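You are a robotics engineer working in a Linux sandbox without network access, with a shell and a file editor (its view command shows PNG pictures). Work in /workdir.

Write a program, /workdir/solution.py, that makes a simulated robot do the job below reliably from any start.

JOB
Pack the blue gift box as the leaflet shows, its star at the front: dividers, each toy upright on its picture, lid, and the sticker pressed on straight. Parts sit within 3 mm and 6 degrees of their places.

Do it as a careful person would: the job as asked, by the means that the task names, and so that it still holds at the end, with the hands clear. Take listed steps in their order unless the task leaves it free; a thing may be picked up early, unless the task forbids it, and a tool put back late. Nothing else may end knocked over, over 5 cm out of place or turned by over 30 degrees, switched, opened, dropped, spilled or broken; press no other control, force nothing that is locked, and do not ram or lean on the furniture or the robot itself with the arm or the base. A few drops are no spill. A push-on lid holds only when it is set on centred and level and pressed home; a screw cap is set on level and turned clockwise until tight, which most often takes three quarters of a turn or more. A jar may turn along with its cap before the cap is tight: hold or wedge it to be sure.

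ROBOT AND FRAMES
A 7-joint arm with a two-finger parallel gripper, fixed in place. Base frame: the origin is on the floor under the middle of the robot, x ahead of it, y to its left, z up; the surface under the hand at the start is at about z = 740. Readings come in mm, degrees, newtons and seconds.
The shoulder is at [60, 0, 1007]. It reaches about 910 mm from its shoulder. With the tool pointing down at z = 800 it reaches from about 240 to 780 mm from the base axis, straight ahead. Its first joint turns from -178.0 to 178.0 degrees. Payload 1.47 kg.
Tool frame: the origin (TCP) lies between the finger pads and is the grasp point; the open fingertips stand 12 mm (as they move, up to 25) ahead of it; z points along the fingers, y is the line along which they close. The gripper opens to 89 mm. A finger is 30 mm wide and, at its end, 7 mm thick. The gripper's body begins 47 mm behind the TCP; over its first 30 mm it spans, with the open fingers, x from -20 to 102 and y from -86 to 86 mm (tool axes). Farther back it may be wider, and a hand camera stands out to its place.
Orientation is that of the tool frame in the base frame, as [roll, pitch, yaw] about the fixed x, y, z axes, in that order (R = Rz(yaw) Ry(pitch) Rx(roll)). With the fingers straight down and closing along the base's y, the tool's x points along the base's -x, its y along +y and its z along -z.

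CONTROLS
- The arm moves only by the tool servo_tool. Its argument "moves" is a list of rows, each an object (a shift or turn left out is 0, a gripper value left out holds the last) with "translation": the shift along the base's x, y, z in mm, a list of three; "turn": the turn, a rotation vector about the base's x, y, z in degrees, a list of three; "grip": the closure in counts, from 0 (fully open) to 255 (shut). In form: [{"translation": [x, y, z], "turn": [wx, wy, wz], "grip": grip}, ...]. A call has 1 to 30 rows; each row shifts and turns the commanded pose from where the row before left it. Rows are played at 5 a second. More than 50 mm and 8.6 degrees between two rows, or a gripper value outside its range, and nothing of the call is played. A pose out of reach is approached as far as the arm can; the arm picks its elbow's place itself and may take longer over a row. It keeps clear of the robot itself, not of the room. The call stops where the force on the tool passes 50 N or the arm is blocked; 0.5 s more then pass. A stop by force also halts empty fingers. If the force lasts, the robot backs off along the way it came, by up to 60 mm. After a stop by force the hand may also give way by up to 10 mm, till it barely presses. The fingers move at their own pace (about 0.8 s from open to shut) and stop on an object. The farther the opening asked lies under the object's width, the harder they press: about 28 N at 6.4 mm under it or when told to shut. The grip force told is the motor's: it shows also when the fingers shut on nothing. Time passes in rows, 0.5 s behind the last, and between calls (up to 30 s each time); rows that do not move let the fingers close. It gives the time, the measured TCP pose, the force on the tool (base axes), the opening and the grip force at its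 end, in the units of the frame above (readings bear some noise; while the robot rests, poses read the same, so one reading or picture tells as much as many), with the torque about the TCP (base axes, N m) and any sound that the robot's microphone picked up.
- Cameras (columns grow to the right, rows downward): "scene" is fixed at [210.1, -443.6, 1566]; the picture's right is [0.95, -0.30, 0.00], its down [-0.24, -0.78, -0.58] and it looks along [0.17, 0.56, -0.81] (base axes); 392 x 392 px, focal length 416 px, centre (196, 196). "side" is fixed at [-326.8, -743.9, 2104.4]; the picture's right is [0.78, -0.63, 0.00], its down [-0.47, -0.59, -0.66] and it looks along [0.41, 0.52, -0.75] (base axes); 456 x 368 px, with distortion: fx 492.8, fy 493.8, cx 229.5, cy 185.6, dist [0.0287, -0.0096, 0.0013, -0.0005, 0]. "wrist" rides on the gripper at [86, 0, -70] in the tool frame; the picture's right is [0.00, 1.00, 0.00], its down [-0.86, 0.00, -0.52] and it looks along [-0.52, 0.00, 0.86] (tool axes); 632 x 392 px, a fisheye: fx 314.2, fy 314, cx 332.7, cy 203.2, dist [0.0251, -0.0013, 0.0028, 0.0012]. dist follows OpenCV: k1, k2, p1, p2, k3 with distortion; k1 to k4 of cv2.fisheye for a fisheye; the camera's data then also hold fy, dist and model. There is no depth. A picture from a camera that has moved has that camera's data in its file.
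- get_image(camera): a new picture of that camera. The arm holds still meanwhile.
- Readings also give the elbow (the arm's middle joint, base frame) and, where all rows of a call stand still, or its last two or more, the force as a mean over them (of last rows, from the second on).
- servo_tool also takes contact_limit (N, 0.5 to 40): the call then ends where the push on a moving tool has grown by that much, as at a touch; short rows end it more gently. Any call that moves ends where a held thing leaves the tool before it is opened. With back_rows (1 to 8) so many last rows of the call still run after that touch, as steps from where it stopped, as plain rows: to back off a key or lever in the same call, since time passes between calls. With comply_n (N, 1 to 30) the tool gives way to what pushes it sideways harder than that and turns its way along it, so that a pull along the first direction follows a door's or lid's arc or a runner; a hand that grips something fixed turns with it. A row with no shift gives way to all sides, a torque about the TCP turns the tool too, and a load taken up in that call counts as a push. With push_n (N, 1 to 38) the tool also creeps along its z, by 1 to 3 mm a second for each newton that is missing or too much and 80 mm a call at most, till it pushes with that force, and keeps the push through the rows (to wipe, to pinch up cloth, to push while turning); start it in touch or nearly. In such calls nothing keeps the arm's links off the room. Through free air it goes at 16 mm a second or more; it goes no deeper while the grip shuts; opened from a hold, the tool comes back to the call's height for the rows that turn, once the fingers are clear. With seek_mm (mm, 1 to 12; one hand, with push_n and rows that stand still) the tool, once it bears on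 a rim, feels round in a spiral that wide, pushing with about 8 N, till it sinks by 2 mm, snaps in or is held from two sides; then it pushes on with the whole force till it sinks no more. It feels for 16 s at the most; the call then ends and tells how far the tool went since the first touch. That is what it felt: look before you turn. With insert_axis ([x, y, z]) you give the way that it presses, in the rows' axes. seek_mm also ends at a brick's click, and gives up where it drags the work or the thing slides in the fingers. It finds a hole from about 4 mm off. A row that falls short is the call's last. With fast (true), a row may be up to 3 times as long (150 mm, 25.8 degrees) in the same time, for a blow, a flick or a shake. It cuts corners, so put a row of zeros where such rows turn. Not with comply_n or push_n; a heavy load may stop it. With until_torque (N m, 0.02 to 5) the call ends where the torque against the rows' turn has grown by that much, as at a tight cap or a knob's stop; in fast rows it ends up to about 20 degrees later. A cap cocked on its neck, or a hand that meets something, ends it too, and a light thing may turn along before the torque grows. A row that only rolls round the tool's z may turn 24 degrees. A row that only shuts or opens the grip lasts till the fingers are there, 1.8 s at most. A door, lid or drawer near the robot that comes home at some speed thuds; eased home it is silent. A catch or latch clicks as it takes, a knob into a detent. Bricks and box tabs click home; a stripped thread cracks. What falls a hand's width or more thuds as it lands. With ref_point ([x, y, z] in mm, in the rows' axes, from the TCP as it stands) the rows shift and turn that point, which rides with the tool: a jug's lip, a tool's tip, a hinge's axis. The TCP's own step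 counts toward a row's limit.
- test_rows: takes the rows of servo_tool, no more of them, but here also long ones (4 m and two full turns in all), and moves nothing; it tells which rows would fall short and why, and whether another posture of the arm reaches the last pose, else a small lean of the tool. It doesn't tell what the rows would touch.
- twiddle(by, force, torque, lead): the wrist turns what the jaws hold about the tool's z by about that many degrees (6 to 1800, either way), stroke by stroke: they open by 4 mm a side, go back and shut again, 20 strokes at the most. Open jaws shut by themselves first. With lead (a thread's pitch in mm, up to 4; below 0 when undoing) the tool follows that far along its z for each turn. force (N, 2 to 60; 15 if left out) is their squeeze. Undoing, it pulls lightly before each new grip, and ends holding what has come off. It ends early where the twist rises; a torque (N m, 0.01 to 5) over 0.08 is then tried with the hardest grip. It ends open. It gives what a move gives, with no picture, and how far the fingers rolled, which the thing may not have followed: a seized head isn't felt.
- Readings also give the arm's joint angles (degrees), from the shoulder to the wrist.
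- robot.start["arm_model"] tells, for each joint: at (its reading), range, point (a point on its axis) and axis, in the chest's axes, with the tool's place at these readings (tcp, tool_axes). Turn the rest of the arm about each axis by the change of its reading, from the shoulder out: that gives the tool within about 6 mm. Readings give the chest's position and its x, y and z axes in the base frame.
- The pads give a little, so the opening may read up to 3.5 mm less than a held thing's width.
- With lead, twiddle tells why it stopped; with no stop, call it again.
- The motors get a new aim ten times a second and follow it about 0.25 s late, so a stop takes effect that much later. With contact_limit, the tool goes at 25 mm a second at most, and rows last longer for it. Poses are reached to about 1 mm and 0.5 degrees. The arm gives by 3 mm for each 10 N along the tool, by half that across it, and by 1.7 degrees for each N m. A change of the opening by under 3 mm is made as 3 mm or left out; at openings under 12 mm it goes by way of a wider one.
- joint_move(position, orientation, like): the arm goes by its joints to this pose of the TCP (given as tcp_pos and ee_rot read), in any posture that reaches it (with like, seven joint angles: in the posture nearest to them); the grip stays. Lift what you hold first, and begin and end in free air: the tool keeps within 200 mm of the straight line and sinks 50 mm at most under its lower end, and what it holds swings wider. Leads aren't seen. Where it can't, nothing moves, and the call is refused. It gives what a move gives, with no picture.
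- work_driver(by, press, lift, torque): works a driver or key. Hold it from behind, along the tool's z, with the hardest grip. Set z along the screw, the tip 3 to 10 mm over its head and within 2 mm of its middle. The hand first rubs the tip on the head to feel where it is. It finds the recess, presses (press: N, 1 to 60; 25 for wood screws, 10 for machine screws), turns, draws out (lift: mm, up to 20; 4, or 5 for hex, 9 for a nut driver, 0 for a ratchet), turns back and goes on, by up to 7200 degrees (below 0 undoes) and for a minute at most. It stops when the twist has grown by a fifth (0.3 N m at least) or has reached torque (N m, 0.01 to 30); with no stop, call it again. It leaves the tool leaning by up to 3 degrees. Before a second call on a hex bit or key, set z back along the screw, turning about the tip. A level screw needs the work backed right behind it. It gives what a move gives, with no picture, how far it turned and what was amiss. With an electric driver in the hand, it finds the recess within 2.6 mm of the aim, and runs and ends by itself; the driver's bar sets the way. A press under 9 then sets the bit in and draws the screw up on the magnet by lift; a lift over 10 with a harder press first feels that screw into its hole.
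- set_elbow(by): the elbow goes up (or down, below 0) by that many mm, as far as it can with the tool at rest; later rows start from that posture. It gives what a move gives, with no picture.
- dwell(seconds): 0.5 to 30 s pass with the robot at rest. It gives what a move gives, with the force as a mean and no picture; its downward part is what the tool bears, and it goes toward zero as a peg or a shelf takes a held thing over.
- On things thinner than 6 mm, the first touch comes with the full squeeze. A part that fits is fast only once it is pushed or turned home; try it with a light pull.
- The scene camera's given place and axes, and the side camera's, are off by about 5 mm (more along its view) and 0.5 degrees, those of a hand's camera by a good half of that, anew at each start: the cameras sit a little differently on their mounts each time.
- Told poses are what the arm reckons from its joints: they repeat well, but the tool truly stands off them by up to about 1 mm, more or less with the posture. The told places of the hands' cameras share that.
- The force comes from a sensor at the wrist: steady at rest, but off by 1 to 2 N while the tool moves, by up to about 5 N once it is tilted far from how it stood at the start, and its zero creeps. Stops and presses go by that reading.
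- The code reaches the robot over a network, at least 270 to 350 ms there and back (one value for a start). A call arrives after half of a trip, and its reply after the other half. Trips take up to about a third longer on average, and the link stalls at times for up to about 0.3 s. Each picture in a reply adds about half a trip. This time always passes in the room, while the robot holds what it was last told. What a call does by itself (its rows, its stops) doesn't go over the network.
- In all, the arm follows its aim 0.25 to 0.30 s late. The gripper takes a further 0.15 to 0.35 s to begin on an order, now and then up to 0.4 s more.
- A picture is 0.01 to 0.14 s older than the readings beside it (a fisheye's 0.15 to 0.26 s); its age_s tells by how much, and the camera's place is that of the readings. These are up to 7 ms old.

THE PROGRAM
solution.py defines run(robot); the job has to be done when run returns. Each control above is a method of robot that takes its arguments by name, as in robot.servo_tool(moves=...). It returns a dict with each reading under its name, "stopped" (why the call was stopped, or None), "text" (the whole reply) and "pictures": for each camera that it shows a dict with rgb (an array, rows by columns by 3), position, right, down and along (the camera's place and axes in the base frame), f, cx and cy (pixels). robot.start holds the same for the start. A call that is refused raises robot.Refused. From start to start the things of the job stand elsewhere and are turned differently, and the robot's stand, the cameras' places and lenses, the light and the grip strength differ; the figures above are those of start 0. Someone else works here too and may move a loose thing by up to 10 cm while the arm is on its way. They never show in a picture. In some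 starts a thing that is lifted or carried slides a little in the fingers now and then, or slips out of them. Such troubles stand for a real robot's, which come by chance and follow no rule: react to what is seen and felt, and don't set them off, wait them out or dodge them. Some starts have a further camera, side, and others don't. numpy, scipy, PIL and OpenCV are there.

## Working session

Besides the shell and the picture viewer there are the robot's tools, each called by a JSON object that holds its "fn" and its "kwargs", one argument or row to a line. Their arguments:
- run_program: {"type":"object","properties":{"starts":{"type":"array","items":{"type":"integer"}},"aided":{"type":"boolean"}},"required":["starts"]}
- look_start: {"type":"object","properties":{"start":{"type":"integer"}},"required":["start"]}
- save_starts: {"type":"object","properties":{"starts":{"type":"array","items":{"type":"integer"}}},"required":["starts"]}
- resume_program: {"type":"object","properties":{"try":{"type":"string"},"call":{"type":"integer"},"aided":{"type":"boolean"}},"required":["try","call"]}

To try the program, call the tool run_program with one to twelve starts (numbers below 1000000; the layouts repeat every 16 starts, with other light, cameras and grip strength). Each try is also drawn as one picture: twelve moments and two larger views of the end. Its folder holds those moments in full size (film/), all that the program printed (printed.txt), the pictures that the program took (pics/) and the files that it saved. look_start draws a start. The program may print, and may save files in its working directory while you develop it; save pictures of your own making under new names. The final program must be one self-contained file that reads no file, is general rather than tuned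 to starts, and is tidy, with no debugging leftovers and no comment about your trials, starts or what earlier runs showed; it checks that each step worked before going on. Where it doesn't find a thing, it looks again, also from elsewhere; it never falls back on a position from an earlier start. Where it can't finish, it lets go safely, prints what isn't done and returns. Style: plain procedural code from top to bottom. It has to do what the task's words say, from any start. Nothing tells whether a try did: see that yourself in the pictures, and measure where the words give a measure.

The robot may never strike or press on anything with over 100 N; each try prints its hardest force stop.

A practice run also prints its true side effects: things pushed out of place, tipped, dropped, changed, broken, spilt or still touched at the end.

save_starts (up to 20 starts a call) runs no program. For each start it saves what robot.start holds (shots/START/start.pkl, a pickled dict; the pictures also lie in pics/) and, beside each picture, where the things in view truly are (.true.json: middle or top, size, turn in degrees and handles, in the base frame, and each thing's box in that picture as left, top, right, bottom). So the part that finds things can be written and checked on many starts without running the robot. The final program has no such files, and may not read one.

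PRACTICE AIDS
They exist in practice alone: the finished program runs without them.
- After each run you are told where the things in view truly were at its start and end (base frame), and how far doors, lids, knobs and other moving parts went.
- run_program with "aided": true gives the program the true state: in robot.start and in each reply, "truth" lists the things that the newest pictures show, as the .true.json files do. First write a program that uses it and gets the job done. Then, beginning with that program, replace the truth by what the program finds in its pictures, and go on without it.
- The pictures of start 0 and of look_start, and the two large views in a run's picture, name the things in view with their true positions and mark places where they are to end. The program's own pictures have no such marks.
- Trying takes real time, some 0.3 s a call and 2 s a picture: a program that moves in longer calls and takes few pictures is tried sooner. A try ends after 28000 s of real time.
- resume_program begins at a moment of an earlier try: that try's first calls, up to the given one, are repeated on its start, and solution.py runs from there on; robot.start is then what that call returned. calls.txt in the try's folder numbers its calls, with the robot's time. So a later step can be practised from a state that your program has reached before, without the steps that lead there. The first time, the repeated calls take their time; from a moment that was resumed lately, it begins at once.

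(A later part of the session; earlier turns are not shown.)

```bash
cd /workdir; cat src/a_head.py src/b_vision.py
```

```text
"""Packs the blue gift box: dividers, nine toys, lid and sticker.

Everything is found with the wrist camera. Lengths are in mm and angles in degrees.
A pose is a pair (place, axes) in the base frame.
"""
from functools import partial
from itertools import product

import cv2
import numpy as np
from scipy.optimize import linear_sum_assignment
from scipy.spatial.transform import Rotation

UP = np.array([0.0, 0.0, 1.0])
SHOULDER = np.array([60.0, 0.0, 1007.0])
CAMERA = np.array([86.2, 0.0, -70.25]), Rotation.from_euler('ZX', [90, -31.15], True).as_matrix()

# Colour classes: log(R/G), log(G/B) and log brightness against the table, then their spreads.
COLOURS = {
    'wood': (0.12, 0.27, 0.0, 0.04, 0.06, 0.35),
    'white': (0.0, 0.07, 0.25, 0.04, 0.07, 0.4),
    'dark': (-0.05, -0.05, -1.05, 0.07, 0.09, 0.35),
    'blue': (-0.26, -0.5, -0.45, 0.13, 0.15, 0.5),
    'yellow': (0.19, 1.0, 0.0, 0.06, 0.35, 0.45),
    'red': (0.98, 0.12, -0.5, 0.25, 0.12, 0.5),
    'green': (-0.65, 0.5, -0.5, 0.2, 0.12, 0.5),
    'teal': (-0.7, 0.02, -0.3, 0.25, 0.09, 0.5),
    'purple': (0.32, -0.44, -0.45, 0.09, 0.14, 0.4),
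    'pink': (0.46, -0.2, 0.05, 0.12, 0.08, 0.4),
    'orange': (0.58, 0.72, -0.1, 0.1, 0.18, 0.4),
    'brown': (0.31, 0.35, -0.55, 0.06, 0.12, 0.35),
}
CLASS = {name: k for k, name in enumerate(COLOURS)}

# Toys are turned shapes: (height, radius) along the outline and (upper height, colour) of the bands.
TOYS = {
    'skittle': ([(0, 11.8), (11, 15), (30.5, 7.5), (38, 7), (40, 8.2), (44, 8.7), (47.5, 7.8), (50, 5.4), (53, 1)],
                [(35, 'red'), (38.5, 'white'), (54, 'red')]),
    'tree': ([(0, 13.6), (6, 13.6), (6.1, 18), (20, 10.5), (21.5, 14.5), (34, 8.3), (36, 9), (45, 9), (53, 0.5)],
             [(6, 'brown'), (54, 'green')]),
    'rocket': ([(0, 17), (13, 11), (42, 11), (48, 7), (53, 1)],
               [(13, 'red'), (42, 'blue'), (54, 'white')]),
    'bell': ([(0, 18.5), (8, 13.5), (22, 11.5), (27, 6), (29, 5), (37, 6.3), (47, 6.3), (51, 3)],
             [(29, 'yellow'), (54, 'brown')]),
    'lighthouse': ([(0, 16), (35, 11), (35.1, 8.7), (45, 8.7), (45.1, 9.7), (52.5, 0.5)],
                   [(11.5, 'white'), (19.5, 'red'), (35.1, 'white'), (45, 'yellow'), (54, 'dark')]),
    'toadstool': ([(0, 12.5), (33, 8), (33.1, 16), (40, 16), (48.5, 8), (52, 1)],
                  [(33, 'white'), (54, 'orange')]),
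    'drum': ([(0, 16), (5.5, 16), (5.6, 14.3), (40.5, 14.3), (40.6, 16), (45.3, 16), (45.4, 13.5), (46.3, 13.5)],
             [(5.5, 'yellow'), (40.5, 'purple'), (45.4, 'yellow'), (54, 'white')]),
    'cupcake': ([(0, 12), (19.5, 16.5), (19.6, 17.3), (29.5, 16.7), (31, 12), (41, 10.5), (43.5, 4), (47, 4.8), (52.5, 1)],
                [(19.5, 'white'), (44, 'pink'), (54, 'red')]),
    'tower': ([(0, 15.3), (6, 15.3), (8, 11.5), (36, 11.5), (36.1, 14), (45, 14), (45.1, 11), (53, 0.5)],
              [(36, 'teal'), (45.1, 'white'), (54, 'teal')]),
}
DIVIDERS = {'long divider': (169, 'white'), 'short divider': (151, 'yellow')}
CELLS = [(x, y) for y in (49.5, 0, -49.5) for x in (55.5, 0, -55.5)]
# How far above a toy's foot the fingertips take it.
GRIP_HEIGHT = {'drum': 41.0, 'tower': 40.0, 'toadstool': 38.0}
STICKER_HEIGHT = 75.5

# Spreads of a fit (shift and turn in the thing's own axes) for a thing that stands on something level.
STANDING = (15, 15, 0, 0, 0, 8)

W = {'table': 740.0, 'mount': np.zeros(6), 'wood': np.array([150.0, 132.0, 100.0]),
     'seen': {}, 'fallen': {}, 'closed': False}
ARM = {}
LOAD = {}


class Trouble(Exception):
    """A step did not work out."""


def require(fine, trouble):
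    if not fine:
        raise Trouble(trouble)


# ---------------------------------------------------------------- geometry

def turn(vector):
    return Rotation.from_rotvec(vector, degrees=True).as_matrix()


def about_z(angle):
    return turn(angle * UP)


def unit(v):
    return v / np.linalg.norm(v, axis=-1, keepdims=True)


def wrap(angle):
    return (angle + 180) % 360 - 180


def heading(v):
    return np.degrees(np.arctan2(v[1], v[0]))


def tilt(pose):
    return np.degrees(np.arccos(np.clip(pose[1][2, 2], -1, 1)))


def upright(x, y, height, yaw=0.0):
    return np.array([x, y, W['table'] + height]), about_z(yaw)


def outward(pose, points):
    """Points of a pose's own frame, in the base frame."""
    return np.asarray(points, float) @ pose[1].T + pose[0]


def inward(pose, points):
    return (np.asarray(points, float) - pose[0]) @ pose[1]


def compose(pose, local):
    return outward(pose, local[0]), pose[1] @ local[1]


def inverse(pose):
    return -pose[0] @ pose[1], pose[1].T


def raised(pose, height):
    return pose[0] + height * UP, pose[1]


def apart(a, b):
    """The distance and the angle between two poses."""
    return np.linalg.norm(a[0] - b[0]), np.degrees(Rotation.from_matrix(a[1] @ b[1].T).magnitude())


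def nudged(pose, change):
    """The pose after a shift and a turn in its own axes."""
    return outward(pose, change[:3]), pose[1] @ turn(change[3:6])


def grid(xs, ys, zs=(0,)):
    return np.stack(np.meshgrid(xs, ys, zs, indexing='ij'), -1).reshape(-1, 3).astype(float)


def tip_reach(width):
    """How far the fingertips stand ahead of the TCP."""
    return np.interp(width, [0, 6, 11, 22, 33, 44, 67, 89], [24.4, 25.1, 25.4, 25.4, 24.9, 23.7, 19.6, 12.2])


# ---------------------------------------------------------------- pictures

def eye(view):
    return compose(nudged(view['tool'], W['mount']), CAMERA)


def project(view, points):
    q = inward(eye(view), points)
    off = np.hypot(q[..., 0], q[..., 1]) + 1e-9
    angle = np.minimum(np.arctan2(off, q[..., 2]), 1.4)
    bent = angle * np.polyval(view['lens'], angle * angle)
    return q[..., :2] * (bent / off)[..., None] * view['focal'] + view['centre']


def sample(image, pixels):
    flat = pixels.reshape(-1, 2)
    padded = np.resize(flat, (len(flat) // 1024 + 1, 1024, 2)).astype(np.float32)
    values = cv2.remap(image, padded, None, cv2.INTER_LINEAR)
    return values.reshape((-1,) + image.shape[2:])[:len(flat)].reshape(pixels.shape[:-1] + image.shape[2:])


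def features(rgb):
    logs = np.log(np.maximum(rgb, 0) + 10)
    return np.stack([logs[..., 0] - logs[..., 1], logs[..., 1] - logs[..., 2], np.log(rgb.mean(-1) + 10)], -1)


def sharpened(rgb):
    """Gives each pixel the colour of its calmest neighbour, so that few mixed colours stay along the edges."""
    unrest = sum(cv2.Sobel(rgb, -1, k, 1 - k) ** 2 for k in (0, 1)).sum(-1)
    shifts = [(i, j) for i in (0, -1, 1) for j in (0, -1, 1)]
    calmest = np.argmin([np.roll(unrest, shift, (0, 1)) for shift in shifts], axis=0)
    return np.choose(calmest[..., None], [np.roll(rgb, shift, (0, 1)) for shift in shifts])


def make_view(picture, width):
    """A picture with its camera, a likelihood map for each colour class and a mask of what the fingers leave free."""
    axes = Rotation.from_matrix(np.array([picture['right'], picture['down'], picture['along']]).T).as_matrix()
    tool = compose((np.array(picture['position'], float), axes), inverse(CAMERA))
    view = {'tool': tool,
            'lens': np.append(np.array(picture['dist'][:4])[::-1], 1.0),
            'focal': np.array([picture['f'], picture['fy']]),
            'centre': np.array([picture['cx'], picture['cy']]) - 0.5}
    rgb = cv2.GaussianBlur(picture['rgb'].astype(np.float32), (0, 0), 0.6)
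    raw = features(rgb)
    wood = (abs(raw[..., 0] - 0.13) < 0.11) & (abs(raw[..., 1] - 0.31) < 0.13) & (rgb[..., 1] > 55)
    if wood.mean() > 0.03:
        W['wood'] = np.median(rgb[wood], axis=0)
    view['rgb'] = rgb * (np.array([150, 132, 100]) / W['wood']).astype(np.float32)
    seen = features(sharpened(view['rgb'])) - np.float32([0, 0, np.log(137)])
    table = np.float32(list(COLOURS.values()))
    odds = np.array([(1 + (((seen - row[:3]) / row[3:]) ** 2).sum(-1) / 5) ** -4 / row[3:].prod() ** 0.5
                     for row in table])
    free = np.ones(rgb.shape[:2], np.uint8)
    tip = tip_reach(width)
    for side in (-1, 1):
        for inner, outer, ahead in ((-0.5, 8.5, 0), (0, 14, 16), (0, 30, 36)):
            part = grid((-18, 17), side * (width / 2 + np.array([inner, outer])), (tip + 1 - ahead, -47))
            hull = cv2.convexHull(np.round(project(view, outward(tool, part))).astype(np.int32))
            cv2.fillConvexPoly(free, hull, 0)
    view['free'] = (free * (rgb.max(-1) > 4)).astype(np.float32)
    view['class'] = (odds / odds.sum(0)).astype(np.float32)
    return view


# ---------------------------------------------------------------- fitting edges

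def edge(start, end, out, colour, step=4.0):
    """Rows (point, tangent, outward direction, class) along a straight edge that has the colour inside."""
    start, end = np.array(start, float), np.array(end, float)
    count = max(3, int(np.linalg.norm(end - start) / step))
    points = start + (np.arange(count)[:, None] + 0.5) / count * (end - start)
    return np.hstack([points, np.tile([*unit(end - start), *out, CLASS[colour]], (count, 1))])


def block_outline(low, high, colour, camera, step=4.0):
    """The outline of a block as it is seen from a camera place given in the block's frame."""
    ends, rows = np.array([low, high], float), []
    for along in range(3):
        a, b = (along + 1) % 3, (along + 2) % 3
        for i, j in ((0, 0), (0, 1), (1, 0), (1, 1)):
            corners = ends.copy()
            corners[:, a], corners[:, b] = ends[i, a], ends[j, b]
            out = np.zeros(3)
            out[a], out[b] = 2 * i - 1, 2 * j - 1
            facing = (camera - corners[0]) * out > 0
            if facing[a] != facing[b]:
                rows.append(edge(corners[0], corners[1], out, colour, step))
    return np.vstack(rows)


def find_edges(view, pose, rows, reach):
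    """Seeks each edge point up to reach pixels across its edge. Gives those found and how many are in sight."""
    points = outward(pose, rows[:, :3])
    pixels = project(view, points)
    tangent = unit(project(view, points + 0.2 * rows[:, 3:6] @ pose[1].T) - pixels)
    normal = tangent[:, ::-1] * [1, -1]
    normal *= np.sign(((project(view, points + 0.2 * rows[:, 6:9] @ pose[1].T) - pixels) * normal).sum(1))[:, None]
    steps = np.arange(-reach - 2, reach + 2.1, 0.5)
    line = pixels[:, None] + steps[:, None] * normal[:, None]
    inside = np.zeros(line.shape[:2])
    for k in np.unique(rows[:, 9]).astype(int):
        inside[rows[:, 9] == k] = sample(view['class'][k], line[rows[:, 9] == k])
    free = sample(view['free'], line) > 0.99
    drop = (inside[:, :-8] + inside[:, 1:-7] - inside[:, 7:-1] - inside[:, 8:]) / 2 * free[:, :-8] * free[:, 8:]
    best = (drop * (1 - 0.3 * (steps[4:-4] / reach) ** 2)).argmax(1)
    found = drop[np.arange(len(rows)), best] > 0.4
    offset = steps[4:-4][best]
    near = np.arange(-2.5, 2.6, 0.5)
    for _ in range(2):
        colours = sample(view['rgb'], pixels[:, None] + (offset[:, None] + near)[..., None] * normal[:, None])
        contrast = colours[:, :2].mean(1) - colours[:, -2:].mean(1)
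        slope = np.maximum((-np.diff(colours, axis=1) * contrast[:, None]).sum(2), 0) ** 2 + 1e-9
        offset = offset + slope @ (near[1:] - 0.25) / slope.sum(1)
    in_sight = free[:, len(steps) // 2].sum()
    return rows[found, :3], (pixels + offset[:, None] * normal)[found], normal[found], in_sight


def robust_solve(residuals, x, spread, scale):
    """Gauss-Newton on pixel residuals that leaves outliers aside. spread is the prior; 0 fixes a value."""
    free = np.flatnonzero(spread)
    x = x.copy()
    for _ in range(4):
        r = residuals(x)
        slope = np.array([(residuals(x + 0.05 * np.eye(len(x))[k]) - r) / 0.05 for k in free]).T
        weight = 1 / (1 + (r / scale) ** 2) ** 2
        normal = slope.T @ (slope * weight[:, None]) + np.diag(1 / spread[free] ** 2)
        x[free] -= np.linalg.solve(normal, slope.T @ (weight * r) + x[free] / spread[free] ** 2)
    return x, residuals(x), np.sqrt(np.diag(np.linalg.inv(normal)))


def fit_edges(views, model, pose, spread, reach=12):
    """Fits a pose to edges. model(camera place) gives them; spread has six more values to fit the camera's mount.

    Gives the pose, the share of the edges in sight that agree with it and how uncertain its fitted values are.
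    """
    spread = np.array(spread, float)
    mount = W['mount'].copy()
    x = np.zeros(len(spread))

    def placed(values):
        if len(values) > 6:
            W['mount'] = mount + values[6:]
        return nudged(pose, values)

    def residuals(values):
        now = placed(values)
        return np.concatenate([((project(view, outward(now, points)) - pixels) * normals).sum(1)
                               for view, (points, pixels, normals, _) in zip(views, hits)])

    for limit in (reach, reach, reach / 2, 3, 2):
        now = placed(x)
        hits = [find_edges(view, now, model(inward(now, eye(view)[0])), round(limit)) for view in views]
        x, errors, doubt = robust_solve(residuals, x, spread, limit / 2)
    return placed(x), (abs(errors) < 1.2).sum() / max(sum(hit[3] for hit in hits), 10), doubt


# ---------------------------------------------------------------- matching colours

def toy_rings(kind):
    """Rings along a toy's outline, about its middle, and the class of each band between two of them."""
    outline, bands = np.array(TOYS[kind][0]), TOYS[kind][1]
    tops = np.array([top for top, _ in bands])
    heights = np.union1d(outline[:, 0], tops[:-1])
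    circle = np.array([about_z(angle)[:, 0] for angle in range(0, 360, 15)])
    rings = np.interp(heights, *outline.T)[:, None, None] * circle + (heights - 26)[:, None, None] * UP
    return rings, [CLASS[bands[k][1]] for k in np.searchsorted(tops, heights[1:] - 0.01)]


def window(view, place, size):
    """The part of a view about a place, at size mm to a pixel: what each class gains and weighs at each pixel."""
    camera = eye(view)[0]
    axes = np.linalg.svd((place - camera)[None])[2][[1, 2]]
    axes = np.vstack([axes, unit(place - camera)]).T
    span = np.arange(-55, 55, size)
    pixels = project(view, place + grid(span, span)[:, [1, 0]] @ axes[:, :2].T)
    weights = sample(view['free'], pixels) * np.where(np.arange(len(CLASS)) == CLASS['white'], 0.4, 1.0)[:, None]
    gains = (2 * np.array([sample(layer, pixels) for layer in view['class']]) - 1) * weights
    return {'eye': (camera, axes), 'focal': np.linalg.norm(place - camera) / size, 'centre': 55 / size,
            'shape': (len(span), len(span)), 'gains': gains, 'weights': weights}


def cover(rings, classes, pose, part):
    """Paints a toy into a window. Gives, for each class, what it gains there and the weight of the pixels it covers."""
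    seen = inward(part['eye'], outward(pose, rings))
    pixels = np.int32(16 * (seen[..., :2] / seen[..., 2:] * part['focal'] + part['centre']))
    canvas = np.zeros(part['shape'], np.uint8)
    middles = (rings[1:, 0, 2] + rings[:-1, 0, 2]) / 2
    for k in np.argsort(-abs(middles - inward(pose, part['eye'][0])[2])):
        cv2.fillConvexPoly(canvas, cv2.convexHull(pixels[k:k + 2].reshape(-1, 2)), classes[k], shift=4)
    painted = np.flatnonzero(canvas)
    where = canvas.ravel()[painted], painted
    return np.array([np.bincount(where[0], part[name][where], len(CLASS)) for name in ('gains', 'weights')])


def likeness(views, kind, pose):
    """How well the views show each one of a toy's colours at a pose, from 0 to 1."""
    gains, weights = sum(cover(*toy_rings(kind), pose, window(view, pose[0], 1.0)) for view in views)
    shares = (gains + weights + 20) / (2 * weights + 40)
    return np.exp(np.average(np.log(shares), weights=np.sqrt(weights) + 1e-6))


def fit_toy(views, kind, pose, spread, size=0.5):
    """Moves a toy, within the spread in its own axes, until it covers its colours. Gives the pose and the agreement."""
    spread = np.array(spread, float)
    rings, classes = toy_rings(kind)
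    parts = [window(view, pose[0], size) for view in views]
    moves = np.diag([1, 1, 1, 2.5, 2.5, 2.5])[spread > 0]
    pairs = [a + sign * b for k, a in enumerate(moves) for b in moves[:k] for sign in (-1, 1)]
    moves = np.vstack([moves] + pairs)

    def worth(change):
        now = nudged(pose, change)
        gain, weight = sum(cover(rings, classes, now, part) for part in parts).sum(1) * size ** 2
        gain -= 50 * max(W['table'] - 1 - outward(now, rings)[..., 2].min(), 0) ** 2
        return gain - 5 * ((change / np.maximum(spread, 1e-6)) ** 2).sum(), gain / max(weight, 300 * len(views))

    x = np.zeros(6)
    best = worth(x)
    for step in size * np.array([8, 4, 2, 1, 0.5]):
        for _ in range(10):
            before = best
            for change in np.vstack([moves, -moves]):
                tried = worth(x + step * change)
                if tried[0] > best[0]:
                    x, best = x + step * change, tried
            if best is before:
                break
    return nudged(pose, x), best[1]


def centre_toy(view, kind, pose):
    """Seen from straight above, a standing toy is a set of circles. Gives the pose at their centre, and their roundness."""
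    camera = eye(view)[0]
    widest = max(radius * (camera[2] - pose[0][2]) / (camera[2] - pose[0][2] + 26 - height)
                 for height, radius in TOYS[kind][0])
    spokes = np.array([about_z(angle)[:, 0] for angle in range(0, 360, 10)])
    logs = np.log(view['rgb'] + 10)
    place = pose[0]
    for step, count in ((1.2, 8), (0.3, 4), (0.1, 3)):
        places = place + step * grid(range(-count, count + 1), range(-count, count + 1))
        circles = np.arange(3, widest + 2.5, max(step, 0.4))[:, None, None] * spokes
        slopes = np.diff(sample(logs, project(view, places[:, None, None] + circles)), axis=1)
        even = (slopes.mean(2) ** 2).sum((1, 2))
        place = places[even.argmax()]
    return (place, pose[1]), even.max() / (slopes[even.argmax()] ** 2).mean(1).sum()
```

```bash
cd /workdir; cat src/c_find.py src/d_move.py
```

```text
# ---------------------------------------------------------------- models

def lid_edges(camera):
    rows = [block_outline((-92, -83, 0), (92, 83, 22), 'blue', camera)]
    for a in (-1, 1):
        for b in (-1, 1):
            rows.append(edge((a * 8.25, b * 25, 22), (a * 8.25, b * 80, 22), (-a, 0, 0), 'blue'))
            rows.append(edge((a * 58, b * 8.25, 22), (a * 89, b * 8.25, 22), (0, -b, 0), 'blue'))
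    rows = np.vstack(rows)
    return rows[(abs(rows[:, 0]) > 8) & (abs(rows[:, 1]) > 8)]


def box_edges(camera):
    if W['closed']:
        rows = lid_edges(camera - 44 * UP)
        return rows[rows[:, 2] > 1] + np.append(44 * UP, np.zeros(7))
    return block_outline((-88, -79, 0), (88, 79, 62), 'blue', camera)


def divider_edges(kind, camera):
    """The rim of a divider's top edge, about the middle of that edge. From close by, only the camera's end of it."""
    length, colour = DIVIDERS[kind]
    end = length / 2
    rows = [edge((1 - end, 1.5 * side, 0), (end - 1, 1.5 * side, 0), (0, side, 0), colour, 2) for side in (-1, 1)]
    rows += [edge((side * end, -0.8, 0), (side * end, 0.8, 0), (side, 0, 0), colour, 0.16) for side in (-1, 1)]
    rows = np.vstack(rows)
    return rows if camera[2] > 130 else rows[rows[:, 0] * np.sign(camera[0]) > end - 10]


def sticker_edges(camera):
    rows = [edge((22 * a, low, 0), (22 * a, high, 0), (a, 0, 0), 'white', 2) for a in (-1, 1)
            for low, high in ((-27, -6), (7, 27))]
    return np.vstack(rows + [edge((-21, 28 * b, 0), (21, 28 * b, 0), (0, b, 0), 'white', 2) for b in (-1, 1)])


def free_end_edges(camera):
    rows = sticker_edges(camera)
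    return rows[rows[:, 1] > 0]


def frame_marks(x, y):
    return np.vstack([grid(np.arange(-x, x, 3), (-y, y)), grid((-x, x), np.arange(-y, y, 3))])


def pattern(kind):
    """How a thing looks from above: a height, the span of yaws, and (marks, classes, weight) terms."""
    if kind == 'box' and W['closed']:
        return 65, *pattern('lid')[1:]
    if kind == 'box':
        return 55, 180, [(frame_marks(86, 77), ['blue'], 0.6),
                         (grid(range(-60, 61, 6), range(-54, 55, 6)), ['white'], 0.5)]
    if kind == 'lid':
        cross = np.vstack([grid(range(-84, 85, 3), (-3, 3)), grid((-3, 3), range(-75, 76, 3))])
        quarters = grid(np.r_[-84:-17:6, 18:85:6], np.r_[-78:-17:6, 18:79:6])
        return 22, 180, [(quarters, ['blue'], 0.6), (cross, ['yellow'], 0.4), (frame_marks(102, 93), ['blue'], -0.4)]
    if kind == 'sticker':
        feeder = np.vstack([grid(range(-39, 40, 6), range(36, 80, 6)), grid((-39, -30, 30, 39), range(12, 36, 6))])
        return STICKER_HEIGHT, 360, [(frame_marks(18, 24), ['white', 'pink'], 0.4), (feeder, ['dark'], 0.4),
                                     (grid(range(-12, 13, 3), range(-21, -2, 3)), ['pink'], 0.6),
                                     (grid((-33, 33), range(-27, -8, 3)), ['white'], -0.3)]
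    if kind in DIVIDERS:
        length, colour = DIVIDERS[kind]
        xs = np.arange(6 - length / 2, length / 2 - 5, 3)
        return 41, 180, [(grid(xs, (0,)), [colour], 1.0), (grid(xs, (-12, 12)), ['white', 'blue', 'dark'], -1.0),
                         (grid(xs, (-6, 6)), [colour], -0.4),
                         (grid((-length / 2 - 8, length / 2 + 8), (0,)), [colour], -0.2)]
    colours = sorted({colour for _, colour in TOYS[kind][1]})
    disc, ring = grid(range(-15, 16, 3), range(-15, 16, 3)), frame_marks(33, 33)
    terms = [(disc, [colour], 8.0) for colour in colours if colour not in ('white', 'brown')]
    return 26, 1, terms + [(disc, colours, 0.6), (ring, colours, -0.6), (ring, ['wood'], 0.6)]


# ---------------------------------------------------------------- searching

def clearness(view, points):
    """How well a view shows these points: near, steep and free of the fingers."""
    way = eye(view)[0] - points
    distance = np.linalg.norm(way, axis=-1)
    return sample(view['free'], project(view, points)) * (way[..., 2] / distance) ** 2 * (300 / distance) ** 2


def best_views(views, point, count):
    spots = point + grid((-25, 0, 25), (-25, 0, 25))
    return sorted(views, key=lambda view: -clearness(view, spots).min())[:count]


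def scan(views, kind, count, taken=()):
    """The likeliest places of a thing on a plan of the table that is made from the views."""
    height, span, terms = pattern(kind)
    xs = np.arange(-840, 840, 3.0)
    plan = grid(xs + 60, xs, (W['table'] + height,)).reshape(len(xs), len(xs), 3)
    weights = [clearness(view, plan) ** 3 for view in views]
    pixels = [project(view, plan) for view in views]
    layers = [sum(w * sample(sum(view['class'][CLASS[name]] for name in names), at)
                  for view, w, at in zip(views, weights, pixels)) / (sum(weights) + 1e-4) for _, names, _ in terms]
    layers = [cv2.GaussianBlur(layer.astype(np.float32), (0, 0), 0.5) for layer in layers]
    best, yaws = np.full(plan.shape[:2], -1.0), np.zeros(plan.shape[:2])
    for yaw in np.arange(0, span, 2.5 if kind in DIVIDERS else 6):
        score = 0
        for (marks, _, weight), layer in zip(terms, layers):
            cells = np.round(marks @ about_z(yaw).T / 3).astype(int)[:, :2]
            half = abs(cells).max()
            kernel = np.zeros((2 * half + 1,) * 2, np.float32)
            np.add.at(kernel, tuple((cells + half).T), weight / len(marks))
            score = score + np.minimum(cv2.filter2D(layer, -1, kernel), 1 if weight <= 1 else 0.6 / (len(terms) - 3))
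        yaws[score > best] = yaw
        best = np.maximum(best, score)
    best[np.hypot(xs[:, None], xs) > 840] = -1
    for pose, half in taken:
        best[(abs(inward(pose, plan)[..., :2]) < half).all(-1)] = -1
    found = []
    for _ in range(count):
        i, j = np.unravel_index(best.argmax(), best.shape)
        found.append(((plan[i, j].copy(), about_z(yaws[i, j])), best[i, j]))
        near = abs(inward(found[-1][0], plan))
        best[(near[..., 0] < (120 if kind in DIVIDERS else 27)) & (near[..., 1] < 27)] = -1
    return found


def within_box(place):
    return (abs(inward(W['seen']['box'], place)[:2]) < (85, 76)).all()


def refit(views, kind, pose, spread, reach=12):
    """The pose of a thing after fitting it to the views, or None where they don't show it there."""
    if kind in TOYS:
        rough, agreement = fit_toy(views, kind, pose, (*spread[:5], 0))
        if agreement > 0.25 and apart(rough, pose)[0] > 6:
            return rough
        pose, roundness = centre_toy(views[0], kind, pose)
        return pose if roundness > 0.5 and (agreement > 0.25 or within_box(pose[0])) else None
    models = {'box': box_edges, 'lid': lid_edges, 'sticker': sticker_edges, 'free end': free_end_edges}
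    model = models.get(kind, partial(divider_edges, kind))
    pose, agreement, doubt = fit_edges(views, model, pose, spread, reach)
    return pose if agreement > 0.5 else None


def seek(views, kind, taken=()):
    """Where the views show a thing on the table, the likeliest place first."""
    found = []
    for pose, score in scan(views, kind, 6 if kind in TOYS else 3, taken):
        near = best_views(views, pose[0], 2)
        if kind in TOYS:
            fits = [fit_toy([view], kind, pose, (15, 15, 0, 0, 0, 0), 1.0) for view in near]
            pose, agreement = max(fits, key=lambda fit: fit[1])
            score = (score + agreement) / 2 - 0.13
        elif kind in ('box', 'lid') and score > 0.45:
            base = outward(pose, (0, 0, W['table'] - pose[0][2]))
            fits = [fit_edges(near, box_edges if kind == 'box' else lid_edges, (base, pose[1] @ about_z(yaw)),
                              (15, 15, 2, 0, 0, 8), 14) for yaw in (0, 90)]
            pose, score, _ = max(fits, key=lambda fit: fit[1])
        if score > 0.3:
            found.append((pose, score))
    return sorted(found, key=lambda one: -one[1])


def match(view, points, classes):
    """For each set of points, how well their colours agree with the view, from -1 to 1."""
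    pixels = project(view, points)
    gain = np.full(pixels.shape[:-1], -1.0)
    for k in np.unique(classes):
        gain[..., classes == k] += 2 * sample(view['class'][k], pixels[..., classes == k, :])
    weight = np.where(classes == CLASS['white'], 0.4, 1.0)
    return gain * sample(view['free'], pixels) @ weight / weight.sum()


def read_floor(views, box):
    """The box's pose with its star at the front, and the cell whose picture shows each toy."""
    floor_view = best_views(views, box[0], 1)[0]
    readings = []
    for yaw in (0, 180):
        pose = box[0], box[1] @ about_z(yaw)
        scores = []
        for outline, bands in TOYS.values():
            spots = grid(range(-18, 19), range(1, 53))
            spots = spots[abs(spots[:, 0]) < np.interp(spots[:, 1], *np.array(outline).T, right=0)]
            band = np.searchsorted([top for top, _ in bands], spots[:, 1])
            marks = np.array([(spots - [0, 26.5, 0]) * 0.735 + [x, y, 4] for x, y in CELLS])
            classes = np.array([CLASS[colour] for _, colour in bands])[band]
            scores.append(match(floor_view, outward(pose, marks), classes))
        _, cells = linear_sum_assignment(scores, maximize=True)
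        star = outward(pose, grid(range(-4, 5, 2), (-79,), range(24, 43, 2)))
        shown = [sample(view['class'][CLASS['yellow']] * view['free'], project(view, star)).mean()
                 for view in views if inward(pose, eye(view)[0])[1] < -160]
        readings.append((np.array(scores)[range(9), cells].mean() + max(shown, default=0), pose, cells))
    _, pose, cells = max(readings, key=lambda reading: reading[0])
    return pose, {kind: CELLS[cell] for cell, kind in sorted(zip(cells, TOYS))}


# ---------------------------------------------------------------- moving

def pointing(yaw, pitch=0.0):
    """Tool axes with the fingers down and the camera looking toward yaw; pitch raises its gaze."""
    return about_z(yaw) @ turn([0, -pitch, 0]) @ np.diag([-1.0, 1.0, -1.0])


def bearing(place):
    return heading(place - SHOULDER)


def polar(angle, radius, height):
    return np.append(SHOULDER[:2], W['table'] + height) + about_z(angle)[:, 0] * radius


def camera_at(place, height, axes):
    """The tool pose that has the camera at a height straight above a place."""
    return np.append(place[:2], W['table'] + height) - axes @ (CAMERA[0] + W['mount'][:3]), axes


def overhead(place, height, offset, pitch):
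    """A tool pose from which the camera gazes at a place; offset is its yaw against the bearing."""
    axes = pointing(bearing(place) + offset, pitch)
    gaze = axes @ CAMERA[1][:, 2]
    return camera_at(place + gaze * (height - 30) / gaze[2], height, axes)


def tips_at(place, axes, width):
    """The tool pose that has the fingertips at a place."""
    return place - tip_reach(width) * axes[:, 2], axes


def roll(pose):
    """About what the last joint reads at a tool pose."""
    return wrap(bearing(pose[0]) - heading(pose[1][:, 1]) - 90)


def easy_yaw(place, yaw):
    """Of yaw and its opposite, the one that keeps the last joint nearer its middle."""
    return yaw + 180 * (abs(roll((place, pointing(yaw)))) > 90)


def stretch(pose):
    """How far the wrist is from the shoulder at a tool pose."""
    along = pose[1][:, 2]
    flange = pose[0] - 247 * along - SHOULDER
    return np.linalg.norm(flange - 76 * unit(flange - along * (flange @ along)))


def reachable(pose):
    """The pose, drawn in toward the robot as far as the arm needs."""
    while stretch(pose) > 638:
        pose = pose[0] - 3 * about_z(bearing(pose[0]))[:, 0], pose[1]
    return pose


def note(reply, asked=None):
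    """Keeps the readings and the pose that the arm is commanded to, and notices a lost load. True where nothing stopped."""
    pose = np.array(reply['tcp_pos'], float), Rotation.from_euler('xyz', reply['ee_rot'], True).as_matrix()
    arrived = asked and not reply['stopped'] and np.less(apart(pose, asked), (2.5, 1.5)).all()
    ARM.update(pose=pose, aim=asked if arrived else pose, width=reply['width'])
    if LOAD and (ARM['width'] < LOAD['narrowest'] or 'left the tool' in str(reply['stopped'])):
        kind = LOAD['kind']
        W['fallen'][kind] = outward(pose, LOAD['held'][0])
        LOAD.clear()
        raise Trouble(f'the {kind} slipped out of the fingers')
    return not reply['stopped']


def follow(robot, poses, step, **limits):
    """Goes through the poses on straight lines, step mm to a row. True where nothing stopped the tool."""
    rows = []
    for start, end in zip([ARM['aim']] + poses, poses):
        shift = end[0] - start[0]
        spin = Rotation.from_matrix(end[1] @ start[1].T).as_rotvec(degrees=True)
        count = int(max(np.linalg.norm(shift) / step, np.linalg.norm(spin) / 8)) + 1
        rows += [{'translation': (shift / count).tolist(), 'turn': (spin / count).tolist()}] * count
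    return all(note(robot.servo_tool(moves=rows[k:k + 30], **limits), poses[-1]) for k in range(0, len(rows), 30))


def move(robot, pose, step=45.0, **limits):
    return follow(robot, [pose], step, **limits)


def lift(robot, height, step=45.0, **limits):
    return move(robot, reachable(raised(ARM['aim'], height)), step, **limits)


def grip(robot, opening):
    counts = np.interp(opening, [0, 6.1, 10.7, 22.1, 32.8, 44.1, 66.8, 88.8], [255, 240, 224, 192, 160, 128, 64, 0])
    note(robot.servo_tool(moves=[{'grip': round(float(counts))}]), ARM['aim'])


def open_to(robot, opening):
    """Sets the opening of fingers that hold nothing."""
    if not LOAD and abs(ARM['width'] - opening) > 2:
        grip(robot, opening)


def swing(robot, pose):
    """Goes by the joints, on an arc about the robot, and ends with the elbow up."""
    sweep = bearing(pose[0]) - bearing(ARM['pose'][0])
    legs = int(abs(sweep) / 75) + 1
    for leg in range(1, legs + 1):
        back = sweep * (leg / legs - 1)
        radius = np.hypot(*(pose[0] - SHOULDER)[:2]) if leg == legs else 430
        stop = polar(bearing(pose[0]) + back, radius, pose[0][2] - W['table']), about_z(back) @ pose[1]
        like = [bearing(stop[0]), 10, 0, 115, 0, 60, roll(stop)]
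        angles = Rotation.from_matrix(stop[1]).as_euler('xyz', degrees=True)
        try:
            clear = note(robot.joint_move(position=stop[0].tolist(), orientation=angles.tolist(),
                                          like=[float(angle) for angle in like]), stop)
        except robot.Refused:
            clear = move(robot, stop)
        require(clear, 'the arm met something on its way')


def carry(robot, pose):
    """Takes the load straight across, at a calm pace, and turns it the way that the last joint allows."""
    start, level = ARM['aim'], max(ARM['aim'][0][2], pose[0][2])
    spin = bearing(pose[0]) - bearing(start[0]) - roll(pose) + roll(start)
    legs = [(start[0] + share * (pose[0] - start[0]), about_z(spin * (share - 1)) @ pose[1]) for share in (1 / 3, 2 / 3, 1)]
    path = [reachable(raised(stop, level - stop[0][2])) for stop in [start] + legs]
    require(follow(robot, path, 25), 'the arm met something on its way')


def travel(robot, pose):
    """Goes to a pose above the things on the table."""
    distance, angle = apart(ARM['pose'], pose)
    if LOAD and (distance > 40 or angle > 20):
        carry(robot, pose)
    elif distance > 130 or angle > 45:
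        level = W['table'] + 190
        if ARM['pose'][0][2] < level - 15:
            lift(robot, level - ARM['pose'][0][2])
        swing(robot, reachable(raised(pose, max(level - pose[0][2], 0))))
    require(move(robot, reachable(pose)), 'the arm met something on its way')


def look(robot):
    return make_view(robot.get_image(camera='wrist')['pictures']['wrist'], ARM['width'])


def look_from(robot, pose):
    travel(robot, pose)
    return look(robot)
```

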